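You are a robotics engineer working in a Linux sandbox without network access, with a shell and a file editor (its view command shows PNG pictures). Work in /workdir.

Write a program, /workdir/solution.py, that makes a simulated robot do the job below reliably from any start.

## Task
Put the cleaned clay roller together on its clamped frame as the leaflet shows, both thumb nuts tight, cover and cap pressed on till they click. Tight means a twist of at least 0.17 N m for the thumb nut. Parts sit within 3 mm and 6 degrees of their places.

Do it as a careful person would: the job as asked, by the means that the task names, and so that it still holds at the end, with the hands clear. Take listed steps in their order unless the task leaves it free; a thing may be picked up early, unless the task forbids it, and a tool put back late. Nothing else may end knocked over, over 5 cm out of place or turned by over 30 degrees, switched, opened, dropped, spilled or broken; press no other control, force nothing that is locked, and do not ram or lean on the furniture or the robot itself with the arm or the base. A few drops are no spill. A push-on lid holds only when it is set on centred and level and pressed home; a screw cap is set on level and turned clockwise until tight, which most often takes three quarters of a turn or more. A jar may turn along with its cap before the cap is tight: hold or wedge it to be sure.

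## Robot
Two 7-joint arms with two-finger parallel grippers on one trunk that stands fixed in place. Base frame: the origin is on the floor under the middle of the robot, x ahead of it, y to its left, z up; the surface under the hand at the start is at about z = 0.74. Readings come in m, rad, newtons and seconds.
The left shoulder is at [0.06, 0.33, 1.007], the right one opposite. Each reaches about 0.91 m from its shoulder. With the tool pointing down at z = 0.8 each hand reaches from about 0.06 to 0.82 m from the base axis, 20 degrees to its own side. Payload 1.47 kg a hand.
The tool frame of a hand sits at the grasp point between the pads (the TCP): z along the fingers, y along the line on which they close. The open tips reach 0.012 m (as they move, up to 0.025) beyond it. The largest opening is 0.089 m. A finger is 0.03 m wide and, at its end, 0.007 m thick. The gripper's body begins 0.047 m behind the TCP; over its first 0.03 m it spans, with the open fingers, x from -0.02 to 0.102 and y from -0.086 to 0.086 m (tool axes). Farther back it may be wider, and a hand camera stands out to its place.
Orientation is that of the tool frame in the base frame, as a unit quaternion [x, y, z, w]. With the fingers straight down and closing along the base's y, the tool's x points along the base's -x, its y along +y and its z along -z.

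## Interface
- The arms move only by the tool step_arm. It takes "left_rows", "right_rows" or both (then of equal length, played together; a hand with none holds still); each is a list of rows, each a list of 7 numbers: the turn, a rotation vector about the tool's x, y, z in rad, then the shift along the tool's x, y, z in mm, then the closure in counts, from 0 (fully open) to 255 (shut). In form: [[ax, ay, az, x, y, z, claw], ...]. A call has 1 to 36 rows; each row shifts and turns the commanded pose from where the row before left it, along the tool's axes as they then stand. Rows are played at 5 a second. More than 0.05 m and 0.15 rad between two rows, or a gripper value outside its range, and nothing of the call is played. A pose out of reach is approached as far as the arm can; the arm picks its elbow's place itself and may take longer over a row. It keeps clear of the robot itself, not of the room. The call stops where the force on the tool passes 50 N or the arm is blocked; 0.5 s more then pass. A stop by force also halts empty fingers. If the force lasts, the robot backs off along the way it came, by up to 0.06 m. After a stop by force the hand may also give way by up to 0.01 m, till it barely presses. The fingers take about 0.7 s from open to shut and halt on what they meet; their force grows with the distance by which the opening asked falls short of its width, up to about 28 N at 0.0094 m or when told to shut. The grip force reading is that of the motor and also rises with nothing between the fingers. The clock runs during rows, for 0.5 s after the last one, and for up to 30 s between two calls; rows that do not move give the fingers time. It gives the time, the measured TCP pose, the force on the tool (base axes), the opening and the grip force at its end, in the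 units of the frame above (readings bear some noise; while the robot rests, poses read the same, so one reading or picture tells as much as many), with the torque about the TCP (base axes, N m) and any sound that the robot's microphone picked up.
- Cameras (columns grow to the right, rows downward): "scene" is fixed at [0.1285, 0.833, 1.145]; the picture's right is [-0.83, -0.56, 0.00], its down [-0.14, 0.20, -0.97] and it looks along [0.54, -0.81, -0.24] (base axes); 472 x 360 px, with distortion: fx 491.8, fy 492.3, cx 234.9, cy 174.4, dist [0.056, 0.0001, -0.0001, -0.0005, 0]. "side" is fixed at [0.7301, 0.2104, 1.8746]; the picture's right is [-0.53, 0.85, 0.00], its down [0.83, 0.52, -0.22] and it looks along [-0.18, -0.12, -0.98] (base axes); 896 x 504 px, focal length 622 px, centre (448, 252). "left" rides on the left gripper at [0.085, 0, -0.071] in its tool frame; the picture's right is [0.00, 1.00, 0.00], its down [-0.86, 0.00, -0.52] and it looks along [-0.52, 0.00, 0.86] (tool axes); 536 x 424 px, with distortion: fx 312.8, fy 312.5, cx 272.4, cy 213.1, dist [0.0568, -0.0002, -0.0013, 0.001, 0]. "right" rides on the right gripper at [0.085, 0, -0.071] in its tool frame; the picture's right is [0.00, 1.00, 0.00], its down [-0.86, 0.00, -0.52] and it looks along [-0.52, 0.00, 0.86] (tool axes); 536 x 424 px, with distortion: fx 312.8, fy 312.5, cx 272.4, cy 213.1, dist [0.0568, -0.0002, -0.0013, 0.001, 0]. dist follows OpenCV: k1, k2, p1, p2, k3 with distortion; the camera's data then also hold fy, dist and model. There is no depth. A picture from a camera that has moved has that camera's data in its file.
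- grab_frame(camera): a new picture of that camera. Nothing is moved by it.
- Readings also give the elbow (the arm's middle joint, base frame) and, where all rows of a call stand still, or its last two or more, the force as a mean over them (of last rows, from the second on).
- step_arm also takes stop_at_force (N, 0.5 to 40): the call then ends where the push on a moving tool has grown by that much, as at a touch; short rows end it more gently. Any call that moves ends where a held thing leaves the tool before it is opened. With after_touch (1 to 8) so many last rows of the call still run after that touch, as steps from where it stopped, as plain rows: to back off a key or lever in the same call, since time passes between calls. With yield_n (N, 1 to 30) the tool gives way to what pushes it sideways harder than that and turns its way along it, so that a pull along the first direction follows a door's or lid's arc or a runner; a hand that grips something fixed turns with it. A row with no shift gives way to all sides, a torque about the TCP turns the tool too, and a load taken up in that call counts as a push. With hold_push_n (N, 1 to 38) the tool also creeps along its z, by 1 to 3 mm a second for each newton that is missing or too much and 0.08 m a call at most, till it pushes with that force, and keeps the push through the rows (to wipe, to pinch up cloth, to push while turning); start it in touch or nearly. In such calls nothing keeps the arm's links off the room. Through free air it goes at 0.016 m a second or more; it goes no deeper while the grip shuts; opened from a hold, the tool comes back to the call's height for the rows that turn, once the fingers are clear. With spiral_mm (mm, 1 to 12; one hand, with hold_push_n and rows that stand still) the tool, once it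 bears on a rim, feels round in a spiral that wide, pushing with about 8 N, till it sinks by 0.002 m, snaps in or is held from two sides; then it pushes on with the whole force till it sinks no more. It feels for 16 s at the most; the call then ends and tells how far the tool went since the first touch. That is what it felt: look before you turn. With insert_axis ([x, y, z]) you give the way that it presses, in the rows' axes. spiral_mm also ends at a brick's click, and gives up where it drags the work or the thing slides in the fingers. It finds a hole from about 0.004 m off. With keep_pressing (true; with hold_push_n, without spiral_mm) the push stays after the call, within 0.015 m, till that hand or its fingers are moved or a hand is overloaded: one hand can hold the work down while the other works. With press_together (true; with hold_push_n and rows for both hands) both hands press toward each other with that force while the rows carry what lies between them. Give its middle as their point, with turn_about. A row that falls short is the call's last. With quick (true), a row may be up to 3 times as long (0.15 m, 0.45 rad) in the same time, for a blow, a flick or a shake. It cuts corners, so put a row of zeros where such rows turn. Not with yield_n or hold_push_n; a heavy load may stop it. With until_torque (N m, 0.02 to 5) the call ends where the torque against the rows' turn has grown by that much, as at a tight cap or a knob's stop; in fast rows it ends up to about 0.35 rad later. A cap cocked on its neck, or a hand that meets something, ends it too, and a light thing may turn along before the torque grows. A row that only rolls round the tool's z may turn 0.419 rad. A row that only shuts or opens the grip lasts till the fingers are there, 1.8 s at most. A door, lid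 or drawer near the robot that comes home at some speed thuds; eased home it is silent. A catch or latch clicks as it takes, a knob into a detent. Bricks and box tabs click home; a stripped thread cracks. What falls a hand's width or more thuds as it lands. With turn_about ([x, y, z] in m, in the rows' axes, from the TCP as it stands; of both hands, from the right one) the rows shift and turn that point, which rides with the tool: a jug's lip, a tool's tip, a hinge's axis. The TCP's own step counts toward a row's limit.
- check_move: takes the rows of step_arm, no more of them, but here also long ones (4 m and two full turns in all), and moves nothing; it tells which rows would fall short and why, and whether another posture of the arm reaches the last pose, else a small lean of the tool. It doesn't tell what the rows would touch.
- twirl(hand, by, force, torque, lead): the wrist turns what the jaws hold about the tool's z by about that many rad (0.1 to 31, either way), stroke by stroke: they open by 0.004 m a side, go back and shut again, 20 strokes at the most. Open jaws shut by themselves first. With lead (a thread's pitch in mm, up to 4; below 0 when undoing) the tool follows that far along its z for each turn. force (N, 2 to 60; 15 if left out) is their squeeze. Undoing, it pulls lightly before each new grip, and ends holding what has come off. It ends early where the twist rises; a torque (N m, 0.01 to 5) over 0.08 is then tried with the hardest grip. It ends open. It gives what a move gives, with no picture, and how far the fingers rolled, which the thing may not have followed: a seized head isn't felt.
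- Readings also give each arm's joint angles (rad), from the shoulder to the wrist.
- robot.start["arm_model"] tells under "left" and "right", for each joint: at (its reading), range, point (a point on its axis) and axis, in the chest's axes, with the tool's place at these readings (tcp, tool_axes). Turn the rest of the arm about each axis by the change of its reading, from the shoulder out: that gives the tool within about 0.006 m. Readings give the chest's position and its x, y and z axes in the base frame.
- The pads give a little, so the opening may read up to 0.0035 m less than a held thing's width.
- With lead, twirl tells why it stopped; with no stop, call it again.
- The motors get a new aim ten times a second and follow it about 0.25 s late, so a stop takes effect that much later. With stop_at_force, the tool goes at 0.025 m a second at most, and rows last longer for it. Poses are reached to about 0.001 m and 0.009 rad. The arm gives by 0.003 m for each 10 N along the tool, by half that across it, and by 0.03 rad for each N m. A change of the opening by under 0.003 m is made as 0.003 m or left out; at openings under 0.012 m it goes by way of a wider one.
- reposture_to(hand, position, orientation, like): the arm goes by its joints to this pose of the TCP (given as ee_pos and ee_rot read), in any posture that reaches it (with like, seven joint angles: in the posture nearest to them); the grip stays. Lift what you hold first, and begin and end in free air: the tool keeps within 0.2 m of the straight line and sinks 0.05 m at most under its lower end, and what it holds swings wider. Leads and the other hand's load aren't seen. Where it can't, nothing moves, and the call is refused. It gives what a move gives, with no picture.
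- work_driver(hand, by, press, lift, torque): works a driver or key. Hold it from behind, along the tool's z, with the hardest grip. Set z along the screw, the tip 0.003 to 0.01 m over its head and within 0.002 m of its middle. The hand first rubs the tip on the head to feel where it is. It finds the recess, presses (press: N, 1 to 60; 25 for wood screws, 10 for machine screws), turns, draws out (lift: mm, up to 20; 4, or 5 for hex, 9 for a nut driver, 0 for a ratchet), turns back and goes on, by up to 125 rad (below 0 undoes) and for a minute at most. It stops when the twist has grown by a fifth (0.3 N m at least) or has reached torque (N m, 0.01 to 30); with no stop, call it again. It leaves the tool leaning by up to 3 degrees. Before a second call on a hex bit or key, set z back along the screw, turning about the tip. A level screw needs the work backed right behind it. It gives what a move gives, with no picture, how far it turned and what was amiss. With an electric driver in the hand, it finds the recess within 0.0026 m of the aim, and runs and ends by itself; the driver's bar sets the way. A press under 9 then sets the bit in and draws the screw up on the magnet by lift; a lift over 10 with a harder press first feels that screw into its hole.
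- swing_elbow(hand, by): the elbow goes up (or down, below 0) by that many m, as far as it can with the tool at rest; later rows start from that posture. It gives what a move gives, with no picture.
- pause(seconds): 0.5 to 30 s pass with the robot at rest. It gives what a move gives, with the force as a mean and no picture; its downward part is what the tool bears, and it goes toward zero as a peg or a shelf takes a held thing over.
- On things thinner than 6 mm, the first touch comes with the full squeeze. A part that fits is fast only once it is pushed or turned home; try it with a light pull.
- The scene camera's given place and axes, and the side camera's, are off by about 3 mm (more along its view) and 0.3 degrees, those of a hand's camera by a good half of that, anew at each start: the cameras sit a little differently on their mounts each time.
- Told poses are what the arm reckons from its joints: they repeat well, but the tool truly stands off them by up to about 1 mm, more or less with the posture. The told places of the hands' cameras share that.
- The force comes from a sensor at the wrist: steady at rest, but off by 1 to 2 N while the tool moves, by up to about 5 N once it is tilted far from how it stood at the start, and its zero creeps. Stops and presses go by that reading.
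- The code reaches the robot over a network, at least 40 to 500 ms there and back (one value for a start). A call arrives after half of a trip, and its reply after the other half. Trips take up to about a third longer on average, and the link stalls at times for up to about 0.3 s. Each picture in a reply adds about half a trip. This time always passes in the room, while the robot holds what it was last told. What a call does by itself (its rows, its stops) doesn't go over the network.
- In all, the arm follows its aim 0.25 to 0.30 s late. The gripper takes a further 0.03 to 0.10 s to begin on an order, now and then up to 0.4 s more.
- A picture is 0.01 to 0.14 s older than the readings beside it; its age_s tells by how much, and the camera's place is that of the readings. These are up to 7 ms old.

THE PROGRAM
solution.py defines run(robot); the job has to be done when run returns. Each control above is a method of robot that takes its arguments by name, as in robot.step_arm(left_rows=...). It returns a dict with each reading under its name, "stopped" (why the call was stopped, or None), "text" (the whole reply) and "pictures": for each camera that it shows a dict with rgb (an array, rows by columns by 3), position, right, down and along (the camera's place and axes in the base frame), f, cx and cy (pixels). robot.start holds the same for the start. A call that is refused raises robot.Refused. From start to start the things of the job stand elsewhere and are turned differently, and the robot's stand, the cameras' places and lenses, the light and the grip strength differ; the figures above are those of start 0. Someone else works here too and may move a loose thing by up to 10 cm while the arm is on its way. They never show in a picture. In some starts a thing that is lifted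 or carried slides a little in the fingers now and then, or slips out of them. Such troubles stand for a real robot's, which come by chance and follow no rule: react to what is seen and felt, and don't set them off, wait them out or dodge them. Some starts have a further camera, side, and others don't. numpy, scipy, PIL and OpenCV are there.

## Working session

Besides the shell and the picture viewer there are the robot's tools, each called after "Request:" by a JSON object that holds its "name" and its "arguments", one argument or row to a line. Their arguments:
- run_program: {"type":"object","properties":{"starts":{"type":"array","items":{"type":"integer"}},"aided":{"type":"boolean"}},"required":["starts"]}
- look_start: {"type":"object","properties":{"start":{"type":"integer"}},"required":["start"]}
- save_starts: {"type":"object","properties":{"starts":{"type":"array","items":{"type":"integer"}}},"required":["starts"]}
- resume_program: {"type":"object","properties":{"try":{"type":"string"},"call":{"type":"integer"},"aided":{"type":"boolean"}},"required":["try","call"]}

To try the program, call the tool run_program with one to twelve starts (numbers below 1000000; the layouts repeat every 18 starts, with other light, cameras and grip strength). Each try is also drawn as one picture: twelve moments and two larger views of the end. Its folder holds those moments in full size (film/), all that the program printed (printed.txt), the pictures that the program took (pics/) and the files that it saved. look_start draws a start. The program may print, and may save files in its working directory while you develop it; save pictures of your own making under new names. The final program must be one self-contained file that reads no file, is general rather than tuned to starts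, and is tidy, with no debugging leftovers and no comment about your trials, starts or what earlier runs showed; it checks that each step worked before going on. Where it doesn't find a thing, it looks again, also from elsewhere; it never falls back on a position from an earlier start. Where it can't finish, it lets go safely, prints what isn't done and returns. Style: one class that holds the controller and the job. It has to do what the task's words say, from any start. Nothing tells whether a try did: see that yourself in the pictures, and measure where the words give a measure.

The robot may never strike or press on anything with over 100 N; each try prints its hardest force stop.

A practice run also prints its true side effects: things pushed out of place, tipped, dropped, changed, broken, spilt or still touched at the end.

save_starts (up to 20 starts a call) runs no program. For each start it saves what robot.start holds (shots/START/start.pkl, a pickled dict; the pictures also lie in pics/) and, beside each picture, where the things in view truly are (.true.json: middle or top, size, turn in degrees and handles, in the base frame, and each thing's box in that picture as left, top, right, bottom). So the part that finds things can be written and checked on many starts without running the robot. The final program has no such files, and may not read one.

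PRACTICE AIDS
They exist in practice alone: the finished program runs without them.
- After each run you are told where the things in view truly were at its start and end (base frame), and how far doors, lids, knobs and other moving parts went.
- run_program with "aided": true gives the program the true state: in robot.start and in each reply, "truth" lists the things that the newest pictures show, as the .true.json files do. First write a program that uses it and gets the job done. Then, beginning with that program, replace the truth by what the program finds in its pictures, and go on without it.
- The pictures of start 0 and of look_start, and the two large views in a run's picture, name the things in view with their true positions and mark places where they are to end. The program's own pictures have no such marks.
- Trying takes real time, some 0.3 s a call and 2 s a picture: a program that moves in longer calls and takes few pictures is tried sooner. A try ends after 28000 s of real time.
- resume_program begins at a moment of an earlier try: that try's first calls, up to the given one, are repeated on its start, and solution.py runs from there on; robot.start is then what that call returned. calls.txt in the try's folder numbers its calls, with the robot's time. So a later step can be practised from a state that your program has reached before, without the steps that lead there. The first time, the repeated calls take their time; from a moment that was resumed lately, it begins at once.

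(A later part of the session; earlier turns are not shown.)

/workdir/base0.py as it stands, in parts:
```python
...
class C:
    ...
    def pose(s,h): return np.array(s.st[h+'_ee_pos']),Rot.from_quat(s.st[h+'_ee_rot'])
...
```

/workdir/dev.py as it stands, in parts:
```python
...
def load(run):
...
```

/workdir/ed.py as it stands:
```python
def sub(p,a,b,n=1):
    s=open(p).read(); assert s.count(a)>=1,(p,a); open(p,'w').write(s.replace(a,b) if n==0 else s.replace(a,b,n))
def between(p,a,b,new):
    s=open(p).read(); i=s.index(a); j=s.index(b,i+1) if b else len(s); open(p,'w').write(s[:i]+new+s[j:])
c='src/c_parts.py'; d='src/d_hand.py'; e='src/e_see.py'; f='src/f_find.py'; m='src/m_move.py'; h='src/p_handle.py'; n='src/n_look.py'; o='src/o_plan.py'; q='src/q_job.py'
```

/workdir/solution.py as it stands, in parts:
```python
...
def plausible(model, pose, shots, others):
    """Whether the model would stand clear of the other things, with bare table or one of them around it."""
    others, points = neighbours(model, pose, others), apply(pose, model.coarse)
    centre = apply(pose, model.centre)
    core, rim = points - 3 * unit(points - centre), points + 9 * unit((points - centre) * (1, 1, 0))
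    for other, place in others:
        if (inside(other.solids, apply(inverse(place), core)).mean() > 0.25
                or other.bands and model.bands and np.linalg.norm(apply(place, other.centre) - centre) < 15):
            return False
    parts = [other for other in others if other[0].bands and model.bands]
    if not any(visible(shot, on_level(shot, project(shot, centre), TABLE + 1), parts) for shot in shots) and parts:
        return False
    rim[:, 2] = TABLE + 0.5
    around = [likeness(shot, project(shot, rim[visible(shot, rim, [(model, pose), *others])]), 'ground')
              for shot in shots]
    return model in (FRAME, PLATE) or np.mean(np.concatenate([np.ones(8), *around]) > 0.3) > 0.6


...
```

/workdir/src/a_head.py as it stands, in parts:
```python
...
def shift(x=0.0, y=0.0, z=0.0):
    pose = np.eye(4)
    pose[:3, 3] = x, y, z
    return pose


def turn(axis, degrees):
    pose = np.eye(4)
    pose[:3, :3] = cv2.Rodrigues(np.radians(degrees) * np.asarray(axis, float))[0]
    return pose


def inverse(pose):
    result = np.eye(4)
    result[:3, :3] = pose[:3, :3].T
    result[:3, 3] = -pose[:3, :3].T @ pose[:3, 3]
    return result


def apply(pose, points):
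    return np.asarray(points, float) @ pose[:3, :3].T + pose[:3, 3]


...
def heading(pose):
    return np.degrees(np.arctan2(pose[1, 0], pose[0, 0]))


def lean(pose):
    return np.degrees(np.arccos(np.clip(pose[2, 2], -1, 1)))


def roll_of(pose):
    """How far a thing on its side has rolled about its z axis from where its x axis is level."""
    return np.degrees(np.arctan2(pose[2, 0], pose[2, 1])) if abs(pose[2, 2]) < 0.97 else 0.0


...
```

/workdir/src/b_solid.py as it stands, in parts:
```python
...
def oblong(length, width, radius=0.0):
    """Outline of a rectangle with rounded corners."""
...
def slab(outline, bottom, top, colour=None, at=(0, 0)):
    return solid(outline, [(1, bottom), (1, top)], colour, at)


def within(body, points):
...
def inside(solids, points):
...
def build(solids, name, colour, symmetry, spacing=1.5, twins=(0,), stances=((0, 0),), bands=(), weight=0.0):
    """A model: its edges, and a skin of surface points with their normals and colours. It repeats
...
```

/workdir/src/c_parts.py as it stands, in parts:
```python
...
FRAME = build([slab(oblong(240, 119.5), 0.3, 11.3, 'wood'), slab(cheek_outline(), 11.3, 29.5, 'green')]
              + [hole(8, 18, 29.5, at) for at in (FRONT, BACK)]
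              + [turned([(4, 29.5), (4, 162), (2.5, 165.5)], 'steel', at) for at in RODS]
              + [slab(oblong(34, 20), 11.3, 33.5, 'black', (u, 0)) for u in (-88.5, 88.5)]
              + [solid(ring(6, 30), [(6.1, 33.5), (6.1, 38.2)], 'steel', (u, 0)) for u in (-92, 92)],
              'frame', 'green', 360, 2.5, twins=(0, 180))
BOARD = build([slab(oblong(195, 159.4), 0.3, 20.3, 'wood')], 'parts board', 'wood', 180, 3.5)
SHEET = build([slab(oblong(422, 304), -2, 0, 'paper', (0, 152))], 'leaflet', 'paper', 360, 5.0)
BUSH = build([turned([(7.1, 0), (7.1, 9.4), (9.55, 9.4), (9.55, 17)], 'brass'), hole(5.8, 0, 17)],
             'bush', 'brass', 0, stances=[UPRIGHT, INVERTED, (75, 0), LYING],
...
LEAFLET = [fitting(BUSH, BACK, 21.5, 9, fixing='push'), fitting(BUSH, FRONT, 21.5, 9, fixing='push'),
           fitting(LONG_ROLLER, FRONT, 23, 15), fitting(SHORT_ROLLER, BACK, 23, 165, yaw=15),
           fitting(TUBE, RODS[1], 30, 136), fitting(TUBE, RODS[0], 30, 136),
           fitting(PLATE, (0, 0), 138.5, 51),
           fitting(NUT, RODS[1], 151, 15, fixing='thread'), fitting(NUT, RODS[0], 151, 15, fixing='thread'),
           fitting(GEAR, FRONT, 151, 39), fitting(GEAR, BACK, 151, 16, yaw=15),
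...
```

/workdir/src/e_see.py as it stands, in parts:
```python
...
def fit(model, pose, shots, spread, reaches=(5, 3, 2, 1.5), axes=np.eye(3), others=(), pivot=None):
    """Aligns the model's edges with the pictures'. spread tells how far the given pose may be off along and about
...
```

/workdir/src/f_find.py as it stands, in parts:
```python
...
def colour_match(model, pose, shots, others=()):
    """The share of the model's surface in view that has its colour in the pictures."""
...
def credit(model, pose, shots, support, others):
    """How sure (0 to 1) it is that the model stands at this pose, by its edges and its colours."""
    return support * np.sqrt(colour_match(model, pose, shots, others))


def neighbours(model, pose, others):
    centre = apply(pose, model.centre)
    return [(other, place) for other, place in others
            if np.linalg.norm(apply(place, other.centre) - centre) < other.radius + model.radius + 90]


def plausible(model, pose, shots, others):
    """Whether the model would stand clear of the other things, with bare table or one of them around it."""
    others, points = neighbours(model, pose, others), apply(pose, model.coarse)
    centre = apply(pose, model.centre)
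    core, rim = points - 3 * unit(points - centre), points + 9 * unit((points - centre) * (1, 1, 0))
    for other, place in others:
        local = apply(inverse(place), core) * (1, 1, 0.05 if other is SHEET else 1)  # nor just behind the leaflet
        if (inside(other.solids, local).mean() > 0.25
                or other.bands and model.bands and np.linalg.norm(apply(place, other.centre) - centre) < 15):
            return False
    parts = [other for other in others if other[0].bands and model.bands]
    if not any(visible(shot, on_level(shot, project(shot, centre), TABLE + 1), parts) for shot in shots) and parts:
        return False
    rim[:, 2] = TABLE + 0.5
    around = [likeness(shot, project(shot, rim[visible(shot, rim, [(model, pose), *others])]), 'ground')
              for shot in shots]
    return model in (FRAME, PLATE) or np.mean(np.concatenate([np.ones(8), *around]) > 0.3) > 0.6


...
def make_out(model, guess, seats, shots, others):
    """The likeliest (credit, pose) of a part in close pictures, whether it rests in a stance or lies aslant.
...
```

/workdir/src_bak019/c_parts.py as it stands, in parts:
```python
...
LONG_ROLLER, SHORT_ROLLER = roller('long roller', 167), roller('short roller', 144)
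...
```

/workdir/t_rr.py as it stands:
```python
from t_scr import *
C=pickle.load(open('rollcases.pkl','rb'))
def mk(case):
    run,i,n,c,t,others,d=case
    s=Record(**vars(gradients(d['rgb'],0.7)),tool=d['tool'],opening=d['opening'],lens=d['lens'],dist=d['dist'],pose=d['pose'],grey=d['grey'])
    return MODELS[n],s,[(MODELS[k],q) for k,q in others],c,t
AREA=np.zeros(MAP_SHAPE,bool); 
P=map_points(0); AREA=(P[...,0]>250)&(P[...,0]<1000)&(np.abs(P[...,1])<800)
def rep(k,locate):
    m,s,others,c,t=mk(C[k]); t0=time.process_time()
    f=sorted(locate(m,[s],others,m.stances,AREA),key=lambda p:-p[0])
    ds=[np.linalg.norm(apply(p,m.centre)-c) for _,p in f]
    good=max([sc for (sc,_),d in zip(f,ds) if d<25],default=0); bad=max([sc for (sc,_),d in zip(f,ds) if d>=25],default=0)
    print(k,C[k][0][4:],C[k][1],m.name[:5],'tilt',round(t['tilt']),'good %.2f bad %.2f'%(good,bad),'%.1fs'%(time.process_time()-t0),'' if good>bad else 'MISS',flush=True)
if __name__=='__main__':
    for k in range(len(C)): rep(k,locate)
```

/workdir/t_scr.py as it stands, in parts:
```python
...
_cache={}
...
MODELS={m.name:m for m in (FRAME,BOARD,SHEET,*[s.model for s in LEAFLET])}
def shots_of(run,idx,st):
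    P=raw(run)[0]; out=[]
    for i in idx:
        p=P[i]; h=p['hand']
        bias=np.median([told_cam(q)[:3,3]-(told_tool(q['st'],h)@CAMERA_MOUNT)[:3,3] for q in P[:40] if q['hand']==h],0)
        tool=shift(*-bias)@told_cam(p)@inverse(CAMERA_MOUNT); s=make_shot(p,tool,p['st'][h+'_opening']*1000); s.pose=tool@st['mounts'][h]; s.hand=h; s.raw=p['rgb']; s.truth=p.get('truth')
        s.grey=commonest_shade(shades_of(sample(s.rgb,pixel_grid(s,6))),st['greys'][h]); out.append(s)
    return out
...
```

View /workdir/pics/rv.png

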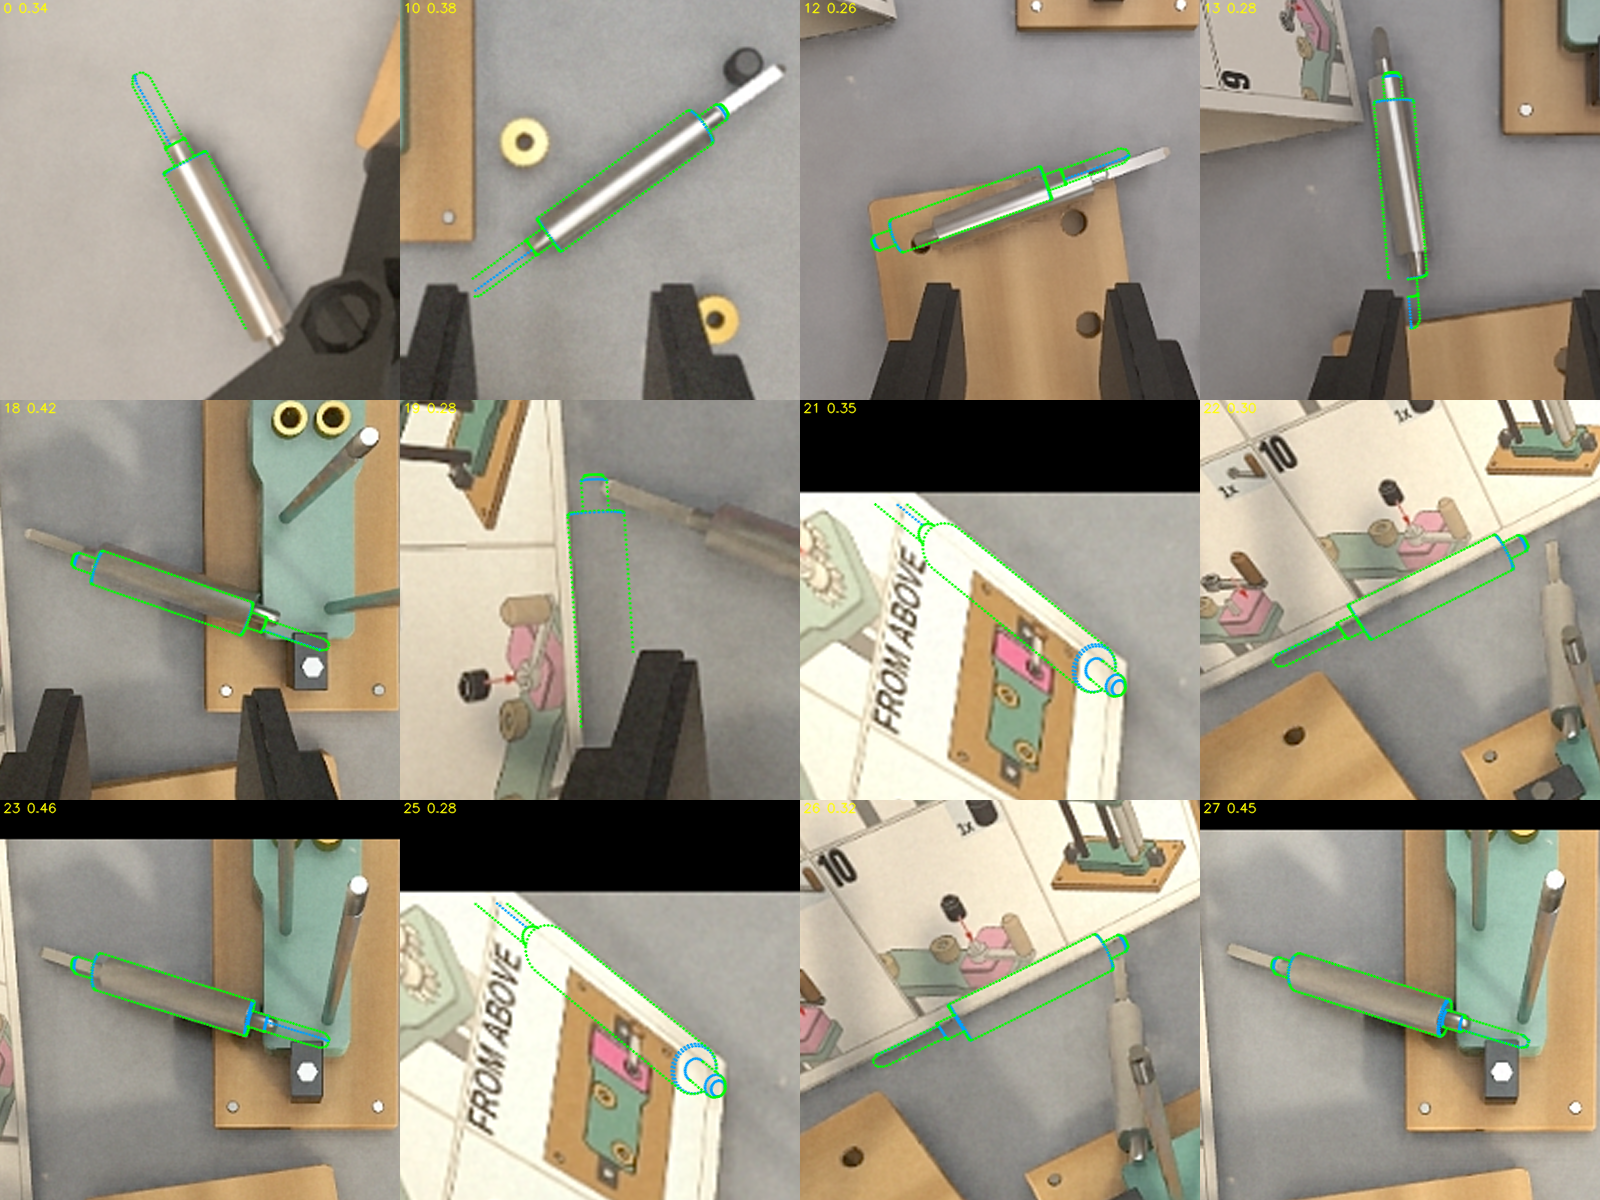

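```bash
cd /workdir && cat dev_log.py; grep -v "^#[0-9]* \( \|check\|repost\)" runs/031_start5738/log.txt | cut -c1-190 | sed -n 1,150p
```

```text
def _wrap_fn(name,show):
    f=globals()[name]
    def g(*a,**k):
        r=f(*a,**k)
        if _DEPTH[0] and _DEPTH[0][-1] in _SHOW.get(name,()): log('     ',name,show(a,k,r))
        return r
    globals()[name]=g
_DEPTH=[[]]; _SHOW={'examine':('recheck',),'fit':('inspect_load','is_seated','install'),'weigh':('scrutinise','recheck')}
def _rel(a,k,r):
    ax=k.get('axes',np.eye(3)); pv=k.get('pivot'); pv=a[0].centre if pv is None else pv
    d=(apply(r[0],pv)-apply(a[1],pv))@ax; w=np.degrees(Rotation.from_matrix(r[0][:3,:3]@a[1][:3,:3].T).as_rotvec())@ax
    return f'{a[0].name} {r[1]:.2f} d{d} w{w}'
_wrap_fn('examine',lambda a,k,r:f'{r[0]:.2f} {apply(r[1],a[0].centre)} yaw {heading(r[1]):.0f} lean {lean(r[1]):.0f}')
_wrap_fn('weigh',lambda a,k,r:f'{r:.2f} {apply(a[1],a[0].centre)} yaw {heading(a[1]):.0f} lean {lean(a[1]):.0f}')
_wrap_fn('fit',_rel)
def _truth_of(job,model,pose):
    c=[t for t in job.robot.truth or [] if NAMES.get(t['name']) is model]
    if not c: return 'no truth'
    t=min(c,key=lambda t:np.linalg.norm(np.array(t['centre'])*1000-apply(pose,model.centre)))
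    e=apply(pose,model.centre)-np.array(t['centre'])*1000
    return f"ERR {e} yaw {wrapped(heading(pose)-t['yaw'],model.symmetry or 360) if model.symmetry else 0:.1f} lean {lean(pose):.1f} true tilt {t['tilt']} foot {t['foot_top_z'][0]*1000-740:.0f}"
DROPS=globals().get('DROPS',0.0)
STOP_MIN=globals().get('STOP_MIN',600)
class Abort(Exception): pass
class Dev(RollerAssembly):
    drop_in=None
    def __init__(self,robot):
        super().__init__(robot); self.t0=time.time()
        self.seed=[int(abs(robot.start['right_ee_pos'][1])*1e4),int(robot.start['pictures']['left']['f']*100)]; rng=np.random.default_rng(self.seed)
        self.long=DROPS and rng.random()<LONG_SHARE
        if DROPS and not self.long and rng.random()<0.5:
            for k in (2,3): a=15*int(rng.integers(-3,4)); LEAFLET[k].seat=LEAFLET[k].seat@turn(Z,a); log('YAW',k,a)
        log('MODE long',self.long)
    def search(self,thing):
        if DROPS and thing.hunts>=2: raise Abort('hunts')
        super().search(thing)
    def advance(self,*a,**k):
        if time.time()-self.t0>STOP_MIN*60: raise Abort('time')
        super().advance(*a,**k)
    def accomplish(self,step):
        k=LEAFLET.index(step); rng=self.rng=np.random.default_rng([k,*self.seed])
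        if self.long and k>6 or k>globals().get('LAST_STEP',99): raise Abort('long mode done')
        self.drop_in=bool(rng.random()<DROPS*(1.3*(2<=k<=6) if self.long else 0.4 if k<2 else k>6))
        super().accomplish(step)
    def play(self,hand,poses,**options):
        if self.drop_in and self.loads[hand] and _DEPTH[0][-1]=='carry' and len(poses)>8 and not options:
            self.drop_in=False; k=int(self.rng.integers(1,min(len(poses)-3,19)))
            rows=rows_along([self.tool(hand),*poses[:k+3]],255)
            for r in rows[k:]: r[6]=int(max((OPEN-self.loads[hand].width-16)/0.35,0))
            log('  INJECT drop at',poses[k][:3,3]); reply=dict(self.call('step_arm',**{hand+'_rows':rows})); self.call('pause',seconds=0.6); self.set_opening(hand,0)
            reply['stopped']='dropped'; return reply
        return super().play(hand,poses,**options)
def _wrap(name,before=None,after=None):
    f=getattr(Dev,name)
    def g(self,*a,**k):
        _DEPTH[0].append(name); t0=time.time()
        if before: before(self,*a,**k)
        try: r=f(self,*a,**k)
        except Setback as e: log('  !!',name,e); raise
        finally: _DEPTH[0].pop()
        if after: after(self,r,time.time()-t0,*a,**k)
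        return r
    setattr(Dev,name,g)
def _state(s):
    return dict(things=[(t.model.name,t.pose,t.state) for t in s.things],clutter=s.clutter,bare=s.bare,greys=dict(s.greys),mounts=dict(s.mounts),frames=dict(s.frames))
_STATES=[]
def _tag(s,part,step,direct=True):
    s.robot.tag=step.model.name; log('=====',LEAFLET.index(step),step.model.name,part.state,'t',s.readings['clock'],'adv',len(_STATES),time.strftime('%H:%M'))
    d=_state(s); d.update(part=s.things.index(part),step=LEAFLET.index(step),shot=len(s.robot.out),bare=None if _STATES else s.bare); _STATES.append(d)
_wrap('advance',_tag); _wrap('carry')
_wrap('plan',after=lambda s,r,dt,part,*a,**k:log('  plan',r.hand,f'{r.cost:.1f}','final' if r.final else f'stop {r.target[:3,3]} lean {[round(lean(q.pose)) for q in r.route[1:-1]]}','w',r.width,'tilt',[round(180-lean(q@r.grasp)) for q in (part.pose,r.target)],'yaw',[round(heading(q@r.grasp)) for q in (part.pose,r.target)],'tip',apply(r.grasp,(0,0,tip_reach(r.width))).round(1),f'{dt:.0f}s') if r else log('  !! plan none'))
_wrap('recheck',after=lambda s,r,dt,part,shot:log('  recheck',_truth_of(s,part.model,part.pose)))
_wrap('scrutinise',after=lambda s,r,dt,part:log('  scrutiny',part.model.name,part.state,apply(part.pose,part.model.centre),_truth_of(s,part.model,part.pose),f'{dt:.0f}s'))
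def _load(s,r,dt,hand,**k): p=s.loads[hand]; log('  inhand',_truth_of(s,p.model,r.tool@inverse(p.grasp)),'w',round(p.width,1),'tip',apply(p.grasp,(0,0,tip_reach(p.width))).round(1))
_wrap('inspect_load',after=_load); _wrap('pick'); _wrap('drag_out'); _wrap('screw_tight')
_wrap('touch',after=lambda s,r,dt,*a,**k:log('  touch',r,'tilt',180-lean(s.tool(r[0]))))
_wrap('install'); _wrap('search',after=lambda s,r,dt,t:log('  found',t.model.name,t.pose[:3,3],_truth_of(s,t.model,t.pose),f'{dt:.0f}s'))
_wrap('lower',after=lambda s,r,dt,*a,**k:log(f'  lower left {r:.1f}'))
_wrap('is_seated',after=lambda s,r,dt,hand,part,step,seat:log('  seated',r,(inverse(seat)@part.pose)[:3,3],in_frame(s,part.pose),_truth_of(s,part.model,part.pose)))
_wrap('survey',after=lambda s,r,dt:log('survey',f'{dt:.0f}s',[(t.model.name,t.state if t.pose is None else t.pose[:3,3].round().tolist()) for t in s.things],len(s.clutter)))
def run(robot):
    job=Dev(Spy(robot))
    try: job.work()
    except Abort as e: log('ABORT',e); print('ABORT',e)
    except Exception: log(traceback.format_exc()); print(traceback.format_exc()[-400:])
    job.robot.save(); pickle.dump(_STATES,open('states.pkl','wb'))
MODE long 0.0
#2 snap 0 left 
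      fit long roller 0.15 d[ 0.07 -0.01  0.59] w[ 0.02 -0.58  0.2 ]
      fit long roller 0.20 d[0.04 0.01 0.32] w[-0.02 -0.72  0.33]
      fit long roller 0.20 d[0.1  0.1  1.04] w[ 0.13 -0.79 -2.26]
      fit long roller 0.16 d[ 0.06 -0.14  0.68] w[-0.08 -0.36  3.1 ]
      fit long roller 0.12 d[-0.07  0.1  -1.11] w[-0.06 -0.1   0.95]
      fit long roller 0.11 d[-0.01  0.1  -0.28] w[-0.02  0.09 -0.31]
      fit long roller 0.12 d[ 0.06 -0.06  0.33] w[ 0.   -0.6   0.68]
      fit long roller 0.30 d[ 0.    0.02 -0.29] w[-0.   -1.98 -0.28]
      fit long roller 0.11 d[-0.01 -0.07 -0.08] w[ 0.07 -0.25  1.6 ]
      fit long roller 0.20 d[-0.04  0.06 -0.06] w[ 0.15  0.99 -0.94]
      fit long roller 0.23 d[0.07 0.19 0.33] w[ 0.11 -1.07 -2.79]
      fit long roller 0.19 d[0.05 0.02 0.64] w[-0.18 -0.03  3.51]
      fit long roller 0.13 d[-0.04  0.07 -0.01] w[-0.05  0.28  0.74]
      fit long roller 0.14 d[-0.02  0.05  0.18] w[-0.03  1.85  0.54]
      fit long roller 0.12 d[0.01 0.1  0.32] w[-0.02  0.05  0.02]
      fit long roller 0.20 d[-0.16 -0.07 -1.89] w[0.01 0.04 1.83]
      fit long roller 0.21 d[-0.01 -0.05 -0.16] w[ 0.03 -0.82  2.91]
      fit long roller 0.38 d[ 0.   -0.11  0.17] w[ 0.09 -1.5   4.24]
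      fit long roller 0.33 d[ 0.1  -0.11  0.8 ] w[ 0.09 -2.13  3.39]
      fit long roller 0.13 d[0.11 0.02 1.41] w[ 0.01 -0.23  0.  ]
      fit long roller 0.20 d[-0.07  0.12 -0.6 ] w[ 0.2   0.68 -1.3 ]
      fit long roller 0.20 d[-0.04  0.12 -0.69] w[ 0.18 -1.1  -2.68]
      fit long roller 0.17 d[ 0.02 -0.07  0.32] w[-0.15 -0.24  3.64]
      fit long roller 0.09 d[ 0.09 -0.01  1.08] w[-0.02  0.14  0.66]
      fit long roller 0.09 d[0.01 0.02 0.68] w[ 0.02  1.07 -1.18]
      fit long roller 0.06 d[ 0.02  0.03 -0.06] w[ 0.01 -0.39 -1.13]
      fit long roller 0.16 d[-0.16 -0.08 -1.98] w[0.   1.41 1.91]
      fit long roller 0.26 d[-0.05 -0.06 -0.62] w[ 0.03 -1.02  2.42]
      fit long roller 0.39 d[ 0.1  -0.1   0.97] w[ 0.08 -1.46  4.34]
      fit long roller 0.36 d[0.21 0.08 2.38] w[ 0.04 -1.98  0.58]
      fit long roller 0.10 d[-0.12  0.06 -1.27] w[-0.02  0.65 -0.81]
      fit long roller 0.21 d[-0.09  0.14 -1.01] w[ 0.24  0.33 -1.42]
      fit long roller 0.19 d[0.07 0.08 0.4 ] w[ 0.2  -1.4  -2.19]
      fit long roller 0.15 d[ 0.09 -0.05  0.69] w[-0.17 -0.5   3.92]
      fit long roller 0.07 d[-0.   -0.01 -0.07] w[-0.03 -0.03  0.88]
      fit long roller 0.10 d[-0.12  0.02 -1.11] w[ 0.02  0.16 -1.09]
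      fit long roller 0.09 d[0.08 0.   0.82] w[-0.   -0.01  0.08]
      fit long roller 0.19 d[-0.15 -0.05 -1.97] w[ 0.02 -0.38  2.16]
      fit long roller 0.29 d[-0.02 -0.05 -0.42] w[ 0.03 -1.12  2.45]
      fit long roller 0.33 d[ 0.09 -0.08  1.01] w[ 0.09 -1.61  4.3 ]
      fit long roller 0.35 d[ 0.19 -0.25  2.12] w[ 0.02 -2.26  4.59]
      fit long roller 0.10 d[-0.03 -0.1  -0.46] w[0.05 0.33 2.14]
      fit long roller 0.20 d[0.02 0.13 0.45] w[ 0.2   0.23 -1.4 ]
      fit long roller 0.17 d[0.14 0.06 1.02] w[ 0.18 -1.55 -1.95]
      fit long roller 0.16 d[-0.06 -0.07 -0.82] w[-0.15 -0.46  3.86]
      fit long roller 0.11 d[-0.02  0.01 -0.19] w[-0.02  0.04  0.52]
      fit long roller 0.11 d[0.08 0.02 0.71] w[ 0.03 -0.06 -1.51]
      fit long roller 0.07 d[-0.03  0.01 -0.37] w[-0.   -0.31  0.1 ]
      fit long roller 0.21 d[-0.13 -0.07 -1.61] w[ 0.02 -0.2   2.16]
      fit long roller 0.29 d[ 0.   -0.02  0.16] w[ 0.06 -0.98  2.54]
      fit long roller 0.32 d[ 0.12 -0.09  1.36] w[ 0.08 -1.66  4.42]
      fit long roller 0.35 d[ 0.14 -0.28  1.27] w[ 0.   -2.6   4.53]
      fit long roller 0.13 d[-0.07 -0.04 -0.94] w[0.04 0.21 1.07]
      fit long roller 0.19 d[0.11 0.14 1.46] w[ 0.17  0.1  -1.46]
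      fit long roller 0.15 d[-0.01  0.18 -0.19] w[ 0.21 -0.08 -3.95]
      fit long roller 0.18 d[-0.03 -0.06 -0.62] w[-0.15 -0.76  3.64]
      fit long roller 0.10 d[ 0.06 -0.02  0.58] w[-0.01  0.04  0.59]
      fit long roller 0.09 d[0.03 0.01 0.13] w[ 0.03 -0.58 -1.19]
      fit long roller 0.06 d[ 0.01 -0.03  0.12] w[0.01 0.06 0.06]
      fit long roller 0.15 d[0.01 0.15 0.12] w[ 0.17 -0.39 -1.38]
      fit long roller 0.14 d[-0.09  0.04 -1.1 ] w[ 0.14 -0.21 -1.79]
      fit long roller 0.17 d[ 0.11 -0.1   1.08] w[-0.14 -0.19  4.04]
      fit long roller 0.06 d[ 0.02 -0.02  0.26] w[-0.01  0.07  0.52]
      fit long roller 0.10 d[-0.04 -0.01 -0.52] w[ 0.03 -0.24 -1.28]
      fit long roller 0.33 d[-0.14 -0.01 -1.34] w[0.03 1.63 1.14]
      fit long roller 0.20 d[ 0.09 -0.1   0.77] w[-0.1  -0.59 -1.09]
      fit long roller 0.12 d[ 0.02 -0.01  0.17] w[ 0.01 -0.08  0.33]
      fit long roller 0.16 d[ 0.07 -0.01  0.65] w[ 0.02 -0.45  0.19]
      fit long roller 0.17 d[-0.03 -0.07 -0.29] w[-0.02 -0.18  0.85]
      fit long roller 0.16 d[-0.   -0.13 -0.13] w[-0.09 -0.19  3.21]
      fit long roller 0.17 d[-0.   -0.05  0.02] w[-0.    0.29  0.59]
      fit long roller 0.13 d[0.02 0.05 0.42] w[ 0.    0.23 -0.65]
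      fit long roller 0.15 d[ 0.09 -0.02  0.77] w[ 0.01  0.22 -0.11]
      fit long roller 0.28 d[-0.   -0.25 -0.22] w[ 0.02 -0.05  4.01]
      fit long roller 0.17 d[-0.05  0.05 -0.58] w[-0.03 -0.24 -1.99]
      fit long roller 0.34 d[-0.15 -0.03 -1.32] w[0.04 1.67 1.53]
      fit long roller 0.17 d[ 0.07 -0.08  0.65] w[-0.1  -0.26 -1.41]
      fit long roller 0.13 d[-0.01 -0.05 -0.2 ] w[ 0.02 -0.31  0.72]
      fit long roller 0.18 d[0.07 0.   0.62] w[-0.01 -0.68 -0.17]
      fit long roller 0.16 d[ 0.05 -0.03  0.47] w[-0.06  0.3   0.9 ]
      fit long roller 0.17 d[ 0.03 -0.12  0.07] w[-0.09 -0.23  3.23]
      fit long roller 0.18 d[-0.02  0.04 -0.16] w[-0.01 -0.12 -0.13]
      fit long roller 0.14 d[0.06 0.08 0.4 ] w[ 0.02  0.19 -1.68]
      fit long roller 0.11 d[ 0.02 -0.    0.22] w[ 0.01  0.19 -0.45]
      fit long roller 0.26 d[ 0.01 -0.2   0.07] w[0.03 0.08 3.61]
      fit long roller 0.15 d[-0.01  0.   -0.08] w[-0.02 -0.1  -0.88]
      fit long roller 0.34 d[-0.15 -0.01 -1.3 ] w[0.04 1.67 1.57]
      fit long roller 0.19 d[ 0.03 -0.09  0.22] w[-0.04 -0.08  0.12]
      fit long roller 0.14 d[-0.04  0.07 -0.13] w[ 0.01  0.07 -1.09]
      fit long roller 0.14 d[0.   0.04 0.01] w[-0.   -0.02 -0.39]
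  inhand ERR [ 4.13  3.77 27.95] yaw -43.4 lean 11.9 true tilt 14 foot 29 w 6.8 tip [ -2.7   3.6 123.4]
#5 snap 1 left 
      fit long roller 0.26 d[-0.14  0.02 -1.15] w[-0.1  -0.04 -1.44]
      fit long roller 0.39 d[-0.04  0.13 -0.41] w[ 0.06 -0.71 -1.76]
  inhand ERR [-3.34 -2.72 24.21] yaw 44.7 lean 12.3 true tilt 9 foot 32 w 6.8 tip [ -4.8   5.1 129.2]
      fit frame 0.74 d[-0.05 -0.43  0.  ] w[0.01 0.   0.01]
  lower left 53.1
  lower left 35.2
#15 snap 2 left 
      fit long roller 0.20 d[-1.77 -1.14  0.03] w[-0.24  0.52 -0.09]
      fit long roller 0.20 d[-1.59 -1.27  0.03] w[-0.16  0.37 -0.08]
      fit long roller 0.21 d[-1.65 -1.2   0.03] w[-0.28  0.52 -0.07]
      fit long roller 0.24 d[-1.39 -0.7   0.03] w[-0.34  0.48 -0.12]
  seated False [ 1.49 -2.53  0.03] [ 53.07 -15.02  22.81] yaw -0.1 lean 0.6 ERR [-183.06  -17.92   95.4 ] yaw 4.0 lean 0.7 true tilt 90 foot -4
  !! install it does not seem to be home
===== 2 long roller doubtful t 410.9 adv 0 12:45
#18 snap 3 left long roller
#21 snap 4 left long roller
#25 snap 5 left long roller
      weigh 0.16 [687.18   8.62 775.33] yaw -8 lean 86
      weigh 0.15 [679.06 110.71 777.61] yaw -162 lean 85
      weigh 0.14 [680.8   90.88 777.66] yaw 24 lean 100
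      weigh 0.11 [680.49  40.17 780.26] yaw -95 lean 82
      weigh 0.10 [685.1   -9.25 764.77] yaw -109 lean 95
      weigh 0.19 [692.32   8.99 769.98] yaw 3 lean 92
      weigh 0.18 [684.3  103.25 771.72] yaw -161 lean 81
      weigh 0.14 [678.28  91.7  777.46] yaw 49 lean 117
      weigh 0.12 [683.29  39.88 780.32] yaw -101 lean 79
      weigh 0.14 [697.37   3.56 767.86] yaw 19 lean 98
      weigh 0.15 [683.07 102.88 768.21] yaw -158 lean 78
  !! scrutinise a closer look does not show it
===== 2 long roller lost t 441.1 adv 1 12:46
#28 snap 6 left long roller
  found long roller [806.32 -22.2  758.78] ERR [-2.45  0.95  2.22] yaw -0.0 lean 93.8 true tilt 90 foot -4 24s
#31 snap 7 left long roller
#34 snap 8 left long roller
#38 snap 9 left long roller
      weigh 0.58 [814.61  60.38 751.13] yaw 176 lean 90
      weigh 0.41 [811.63  23.09 752.11] yaw -5 lean 89
      weigh 0.38 [850.06 -22.03 751.7 ] yaw 5 lean 91
      weigh 0.33 [844.12  14.53 755.93] yaw -174 lean 87
      weigh 0.28 [813.29  52.57 752.33] yaw -7 lean 88
      weigh 0.30 [813.18  60.13 749.4 ] yaw 174 lean 91
      weigh 0.12 [816.96  26.38 740.33] yaw 15 lean 99
      weigh 0.19 [851.16 -20.13 750.53] yaw 11 lean 98
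      weigh 0.26 [841.92  11.26 754.88] yaw -175 lean 91
      weigh 0.32 [813.17  60.51 749.58] yaw 176 lean 89
      weigh 0.11 [816.56  25.96 739.23] yaw 15 lean 100
  scrutiny long roller certain [814.61  60.38 751.13] ERR [0.61 0.38 0.13] yaw 0.3 lean 90.2 true tilt 90 foot -4 53s
===== 2 long roller certain t 498.6 adv 2 12:48
  plan left 127.2 stop [506.5  412.   750.97] lean [90] w 22 tilt [20, 20] yaw [86, -90] tip [-2.2 -1.2 95. ] 2s
#42 snap 10 left long roller
      weigh 0.54 [814.31  60.27 751.15] yaw 176 lean 90
  recheck ERR [0.31 0.27 0.15] yaw -0.1 lean 90.4 true tilt 90 foot -4
#44 snap 11 left long roller
      weigh 0.51 [814.23  60.32 751.13] yaw 176 lean 90
  recheck ERR [0.23 0.32 0.13] yaw -0.2 lean 90.4 true tilt 90 foot -4
  lower left 0.1
```

```bash
cd /workdir && grep -v "^#[0-9]* \( \|check\|repost\)" runs/031_start5738/log.txt | grep -v "  fit \| weigh 0.[012]" | cut -c1-170 | sed -n '52,200p'; sed -n 196,212p runs/031_start5738/calls.txt; grep -n "^#5[0-9] " runs/031_start5738/log.txt | cut -c1-160
```

```text
  !! plan none
  !! touch it is out of reach
  !! drag_out it is out of reach
===== 2 long roller lost t 595.6 adv 5 12:50
#73 snap 17 left long roller
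  found long roller [853.94 -70.29 748.79] ERR [ 105.16 -117.84   -0.6 ] yaw 19.4 lean 82.7 true tilt 102 foot -8 21s
#76 snap 18 left long roller
#79 snap 19 left long roller
#83 snap 20 left long roller
      weigh 0.36 [848.34   5.66 751.41] yaw -176 lean 91
      weigh 0.40 [846.48  21.94 752.66] yaw 3 lean 89
      weigh 0.35 [850.02 -19.73 751.53] yaw 3 lean 90
      weigh 0.30 [852.17 -53.14 751.5 ] yaw 4 lean 91
      weigh 0.42 [848.83  -3.57 752.15] yaw -177 lean 89
      weigh 0.41 [848.87  -3.46 751.73] yaw -176 lean 90
  scrutiny long roller certain [846.48  21.94 752.66] ERR [ 105.48 -108.06   -7.34] yaw 24.4 lean 89.1 true tilt 102 foot -8 49s
===== 2 long roller certain t 643.2 adv 6 12:51
  !! plan none
  !! touch it is out of reach
  !! drag_out it is out of reach
===== 2 long roller lost t 643.2 adv 7 12:51
#86 snap 21 left long roller
  found long roller [854.34 -86.15 749.93] ERR [ 107.7  -132.88   -7.82] yaw 26.4 lean 88.5 true tilt 102 foot -8 29s
#92 snap 22 right long roller
#96 snap 23 right long roller
#100 snap 24 right long roller
  !! scrutinise a closer look does not show it
===== 2 long roller lost t 717.0 adv 8 12:53
#104 snap 25 right long roller
#107 snap 26 right long roller
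#112 snap 27 left long roller
#117 snap 28 right long roller
#122 snap 29 left long roller
#125 snap 30 left long roller
#129 snap 31 left long roller
#132 snap 32 left long roller
#138 snap 33 right long roller
#143 snap 34 left long roller
#148 snap 35 right long roller
#153 snap 36 left long roller
#158 snap 37 right long roller
#163 snap 38 left long roller
#168 snap 39 right long roller
#173 snap 40 left long roller
#178 snap 41 right long roller
  found long roller [853.16 -72.47 750.03] ERR [ 104.96 -119.54   -3.41] yaw 23.8 lean 85.5 true tilt 102 foot -8 414s
#183 snap 42 left long roller
#186 snap 43 left long roller
#190 snap 44 left long roller
      weigh 0.42 [847.48   7.55 753.03] yaw -176 lean 89
  scrutiny long roller certain [847.48   7.55 753.03] ERR [ 106.48 -122.45   -6.97] yaw 24.9 lean 89.3 true tilt 102 foot -8 60s
===== 2 long roller certain t 1068.9 adv 9 13:00
  !! plan none
  !! touch it is out of reach
  !! drag_out it is out of reach
===== 2 long roller lost t 1068.9 adv 10 13:00
#197 snap 45 right long roller
#200 snap 46 right long roller
#205 snap 47 left long roller
#210 snap 48 right long roller
#215 snap 49 left long roller
#218 snap 50 left long roller
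#222 snap 51 left long roller
#225 snap 52 left long roller
#228 snap 53 left long roller
#233 snap 54 right long roller
#236 snap 55 right long roller
#241 snap 56 left long roller
#246 snap 57 right long roller
#251 snap 58 left long roller
#257 snap 59 right long roller
#262 snap 60 left long roller
#267 snap 61 right long roller
  found long roller [819.09  86.96 751.08] ERR [69.97 39.82 -2.49] yaw 21.2 lean 85.6 true tilt 102 foot -8 370s
#272 snap 62 left long roller
#276 snap 63 left long roller
#280 snap 64 left long roller
      weigh 0.41 [841.23 109.23 752.21] yaw 4 lean 89
      weigh 0.31 [835.81 138.77 751.08] yaw -174 lean 91
  scrutiny long roller certain [841.23 109.23 752.21] ERR [100.23 -20.77  -7.79] yaw 25.0 lean 88.9 true tilt 102 foot -8 63s
===== 2 long roller certain t 1413.0 adv 11 13:08
  !! plan none
  lower left 16.3
  !! touch the fingers did not come down on it
  !! drag_out the fingers did not come down on it
===== 2 long roller doubtful t 1447.5 adv 12 13:08
#289 snap 65 left long roller
#293 snap 66 left long roller
#297 snap 67 left long roller
      weigh 0.40 [842.03 108.85 751.71] yaw 4 lean 90
      weigh 0.57 [741.   129.36 760.29] yaw 69 lean 102
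      weigh 0.36 [833.18 228.18 753.87] yaw -176 lean 90
      weigh 0.30 [843.1  106.64 749.51] yaw 2 lean 94
  scrutiny long roller certain [741.   129.36 760.29] ERR [ 0.   -0.64  0.29] yaw 0.4 lean 102.0 true tilt 102 foot -8 58s
===== 2 long roller certain t 1480.2 adv 13 13:09
  plan left 12.1 stop [506.5  412.   750.95] lean [90] w 22 tilt [3, 15] yaw [-21, -90] tip [-0.  -2.6 73.9] 1s
#301 snap 68 left long roller
      weigh 0.48 [741.66 129.76 760.34] yaw 69 lean 102
  recheck ERR [ 0.66 -0.24  0.34] yaw 0.2 lean 102.3 true tilt 102 foot -8
#303 snap 69 left long roller
      weigh 0.44 [741.54 129.71 760.35] yaw 69 lean 102
      examine 0.21 [711.26 131.86 753.03] yaw 71 lean 88
      examine 0.19 [673.4  146.06 751.38] yaw -109 lean 90
      examine 0.13 [676.12 157.3  783.11] yaw 69 lean 95
      examine 0.15 [669.19 156.13 783.86] yaw -127 lean 97
  recheck ERR [ 0.54 -0.29  0.35] yaw 0.2 lean 102.3 true tilt 102 foot -8
  lower left -0.0
#307 snap 70 left long roller
  inhand ERR [ 1.13 -1.    1.18] yaw 0.1 lean 102.0 true tilt 102 foot -8 w 22.0 tip [-0.2 -2.6 73.5]
#311 snap 71 left long roller
  inhand ERR [ 0.6  -1.45  1.86] yaw -0.3 lean 89.7 true tilt 90 foot 40 w 22.0 tip [-0.  -1.6 73.4]
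  lower left 4.2
===== 2 long roller doubtful t 1545.5 adv 14 13:10
Traceback (most recent call last):
  File "solution.py", line 2170, in run
    if part.state!='fixed': job.accomplish(step); print(part.state)
                            ~~~~~~~~~~~~~~^^^^^^
  File "solution.py", line 2109, in accomplish
    super().accomplish(step)
    ~~~~~~~~~~~~~~~~~~^^^^^^
  File "solution.py", line 1998, in accomplish
    self.advance(part, step)
    ~~~~~~~~~~~~^^^^^^^^^^^^
  File "solution.py", line 2123, in g
    try: r=f(self,*a,**k)
           ~^^^^^^^^^^^^^
  File "solution.py", line 2103, in advance
    if time.time()-self.t0>STOP_MIN*60: raise Abort('time')
                                        ^^^^^^^^^^^^^^^^^^^
<run_path>.Abort: time

196 531.7 s step_arm
197 533.3 s step_arm
198 534.9 s step_arm
199 537.7 s step_arm
200 538.9 s step_arm
201 539.1 s grab_frame
202 542.1 s step_arm
203 543.3 s check_move
204 548.1 s step_arm
205 549.8 s pause
206 551.2 s step_arm
207 553.8 s step_arm
208 554.1 s check_move
209 559.7 s step_arm
210 559.9 s grab_frame
211 563.2 s check_move
212 568.0 s step_arm
178:#50 snap 12 left long roller
181:#51  left_rows=10 t=542.1 [807.2  72.5 811.3] F [-0.6, -0.5, -3.3] T [0.14, -0.08, 0.0] w 21.6
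182:#53  left_rows=36 t=548.1 [ 676.2  179.7 1006.8] F [-0.5, -0.5, 0.1] T [0.06, -0.07, -0.02] w 0.0 q [41, 37, -44, 68, 26, 81, 7] | heard: thud, thud stopped
185:#55  left_rows=1 t=551.2 [ 676.2  179.7 1006.8] F [-0.6, -0.4, 0.1] T [0.06, -0.08, 0.0] w 32.0
186:#56  left_rows=9 t=553.8 [ 676.5  180.1 1041.6] F [-0.7, -0.7, -0.1] T [0.09, -0.11, 0.0] w 32.0
188:#58  left_rows=24 t=559.7 [ 583.9  203.5 1006.2] F [-0.2, -0.5, 0.0] T [0.05, -0.02, 0.0] w 32.0 q [26, 11, -27, 102, 38, 72, -104]
189:#59 snap 13 left long roller
```

```bash
cd /workdir && cat > /tmp/e2.py <<'E'
from ed import *
sub(f,'''        local = apply(inverse(place), core) * (1, 1, 0.05 if other is SHEET else 1)  # nor just behind the leaflet
        if (inside(other.solids, local).mean() > 0.25
''','''        if (inside(other.solids, apply(inverse(place), core)).mean() > 0.25
''')
sub(f,'''    """How sure (0 to 1) it is that the model stands at this pose, by its edges and its colours."""
    return support * np.sqrt(colour_match(model, pose, shots, others))
''','''    """How sure (0 to 1) it is that the model stands at this pose, by its edges and its colours.
    What would reach through the leaflet is more likely a piece of its print."""
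    through = sum(within(BEHIND_SHEET, apply(inverse(place) @ pose, model.coarse)).mean()
                  for other, place in others if other is SHEET)
    return support * np.sqrt(colour_match(model, pose, shots, others)) * (1 - through) ** 2
''')
sub(c,'''BUSH = build(''','''BEHIND_SHEET = slab(oblong(422, 304), -40, -3, 'paper', (0, 152))
BUSH = build(''')
E
export OMP_NUM_THREADS=1 PYTHONPATH=.:$PYTHONPATH; python3 /tmp/e2.py; cat > t_sc2.py <<'E'
from t_rr import *
import t_scr
start,d,things,_,_=pickle.load(open('state5738.pkl','rb')); names=[m.name for m in (FRAME,BOARD,*[s.model for s in LEAFLET],SHEET)]
st=dict(d,things=[(n,*t) for n,t in zip(names,things)],shot=0); run='031_start5738'
t_scr._cache[run]=(pickle.load(open(f'runs/{run}/shots.pkl','rb')),[st]); m=LONG_ROLLER
others=[(MODELS[n],q) for n,q,x in st['things'] if n!=m.name and x not in('lost','held')]
def lying(c,yaw): return shift(*c)@turn(Z,yaw)@turn(X,90)@shift(*-m.centre)
for idx,g in (((7,8,9),lying((812,60,753),176)),((18,19,20),lying((850,10,751),-176)),((42,43,44),lying((850,10,751),-176)),((62,63,64),lying((825,160,751),-174)),((65,66,67),lying((841,109,752),4))):
    S=shots_of(run,idx,st); t0=time.process_time()
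    sc,p=make_out(m,g,[],S,others)
    print(idx,round(sc,2),apply(p,m.centre).round(1),round(heading(p)),round(lean(p)),[t['centre'] for t in S[-1].truth if t['name']==m.name],f'{time.process_time()-t0:.0f}s',flush=True)
E
python3 t_sc2.py > /tmp/sc2.txt & python3 t_rr.py; wait; cat /tmp/sc2.txt
```

```text
0 start301 41 long  tilt 90 good 0.44 bad 0.34 7.3s 
1 start306 29 short tilt 90 good 0.47 bad 0.21 6.1s 
2 start307 28 long  tilt 90 good 0.26 bad 0.17 6.2s 
3 start307 29 long  tilt 90 good 0.29 bad 0.34 6.3s MISS
4 start307 30 long  tilt 90 good 0.52 bad 0.40 6.0s 
5 start308 44 long  tilt 90 good 0.41 bad 0.13 5.7s 
6 start308 45 long  tilt 90 good 0.40 bad 0.25 6.5s 
7 start308 57 short tilt 90 good 0.47 bad 0.00 4.1s 
8 start300 41 long  tilt 90 good 0.39 bad 0.15 5.2s 
9 start300 42 long  tilt 90 good 0.36 bad 0.06 7.7s 
10 start305 27 long  tilt 90 good 0.56 bad 0.38 6.2s 
11 start308 23 long  tilt 90 good 0.38 bad 0.17 6.9s 
12 start308 24 long  tilt 90 good 0.37 bad 0.26 6.1s 
13 start308 36 short tilt 90 good 0.50 bad 0.28 5.6s 
14 start308 37 short tilt 90 good 0.50 bad 0.09 4.3s 
15 start311 28 short tilt 90 good 0.42 bad 0.13 5.8s 
16 start5738 6 long  tilt 90 good 0.53 bad 0.34 5.8s 
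17 start5738 13 long  tilt 102 good 0.29 bad 0.18 7.4s 
18 start5738 17 long  tilt 102 good 0.42 bad 0.42 6.2s MISS
19 start5738 21 long  tilt 102 good 0.33 bad 0.28 5.5s 
20 start5738 26 long  tilt 102 good 0.31 bad 0.25 7.2s 
21 start5738 29 long  tilt 102 good 0.29 bad 0.32 7.4s MISS
22 start5738 31 long  tilt 102 good 0.00 bad 0.30 9.4s MISS
23 start5738 32 long  tilt 102 good 0.33 bad 0.46 6.9s MISS
24 start5738 46 long  tilt 102 good 0.30 bad 0.26 7.8s 
25 start5738 49 long  tilt 102 good 0.47 bad 0.22 8.1s 
26 start5738 51 long  tilt 102 good 0.00 bad 0.32 8.6s MISS
27 start5738 52 long  tilt 102 good 0.46 bad 0.45 8.1s 
(7, 8, 9) 0.56 [814.4  60.8 751.1] 176 90 [[0.814, 0.06, 0.751]] 27s
(18, 19, 20) 0.19 [841.8  -3.5 756.8] 179 85 [[0.741, 0.13, 0.76]] 35s
(42, 43, 44) 0.2 [841.3  -3.1 757.4] 177 84 [[0.741, 0.13, 0.76]] 33s
(62, 63, 64) 0.38 [741.  131.3 761.7] 62 102 [[0.741, 0.13, 0.76]] 33s
(65, 66, 67) 0.43 [741.2 129.5 759.8] 65 102 [[0.741, 0.13, 0.76]] 34s
```

```bash
cd /workdir && export OMP_NUM_THREADS=1 PYTHONPATH=.:$PYTHONPATH; cat > t_sc3.py <<'E'
exec(open('t_sc2.py').read().split('for idx,g')[0])
import dev
S=shots_of(run,(65,66,67),st)
w=dev.weigh
def spy(model,pose,shots,others):
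    r=w(model,pose,shots,others); print('  %.2f'%r,apply(pose,m.centre).round(1),pose[:3,2].round(3),round(roll_of(pose))); return r
dev.weigh=spy
make_out(m,lying((841,109,752),4),[],S,others)
T=shift(741,130,760)@turn(Z,69)@turn(X,102)@shift(*-m.centre); print('true axis',T[:3,2].round(3))
for r in range(0,90,10):
    p=fit(m,T@turn(Z,r),S,(1,1,1,1,1,1),others=neighbours(m,T,others))[0]; print(r,end=''); spy(m,p,S,others)
E
python3 t_sc3.py
```

```text
  0.27 [705.6 143.7 765.1] [-0.911  0.406  0.073] 4
  0.23 [740.1 127.7 763.3] [ 0.908 -0.414 -0.058] 21
  0.18 [830.1 141.  751.1] [ 0.068 -0.998 -0.001] 44
  0.17 [828.2 197.2 751.1] [ 0.051 -0.999 -0.01 ] 43
  0.18 [828.4 236.1 752.9] [-0.075  0.994 -0.073] -53
  0.29 [706.7 142.  767.1] [-0.896  0.374  0.241] 9
  0.25 [741.9 128.3 758.6] [ 0.895 -0.377 -0.238] 26
  0.10 [824.7 138.7 739.7] [ 0.121 -0.992  0.039] 43
  0.08 [832.9 240.2 752.9] [ 0.053  0.977 -0.209] -45
  0.51 [706.4 142.3 767.4] [-0.919  0.339  0.202] 14
  0.47 [741.2 129.5 759.8] [ 0.919 -0.337 -0.203] 21
true axis [ 0.913 -0.351 -0.208]
0  0.57 [740.9 129.5 759.9] [ 0.917 -0.341 -0.206] 0
10  0.52 [740.9 129.6 759.9] [ 0.918 -0.339 -0.205] 10
20  0.49 [741.  129.6 759.9] [ 0.919 -0.339 -0.204] 20
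30  0.45 [741.  129.6 759.9] [ 0.919 -0.338 -0.203] 30
40  0.44 [741.  129.5 759.9] [ 0.918 -0.34  -0.204] 40
50  0.43 [741.  129.4 759.8] [ 0.917 -0.34  -0.208] 50
60  0.47 [741.  129.5 759.9] [ 0.918 -0.339 -0.207] 60
70  0.50 [741.1 129.5 759.9] [ 0.918 -0.339 -0.205] 70
80  0.52 [741.1 129.5 759.8] [ 0.917 -0.342 -0.205] 80
```

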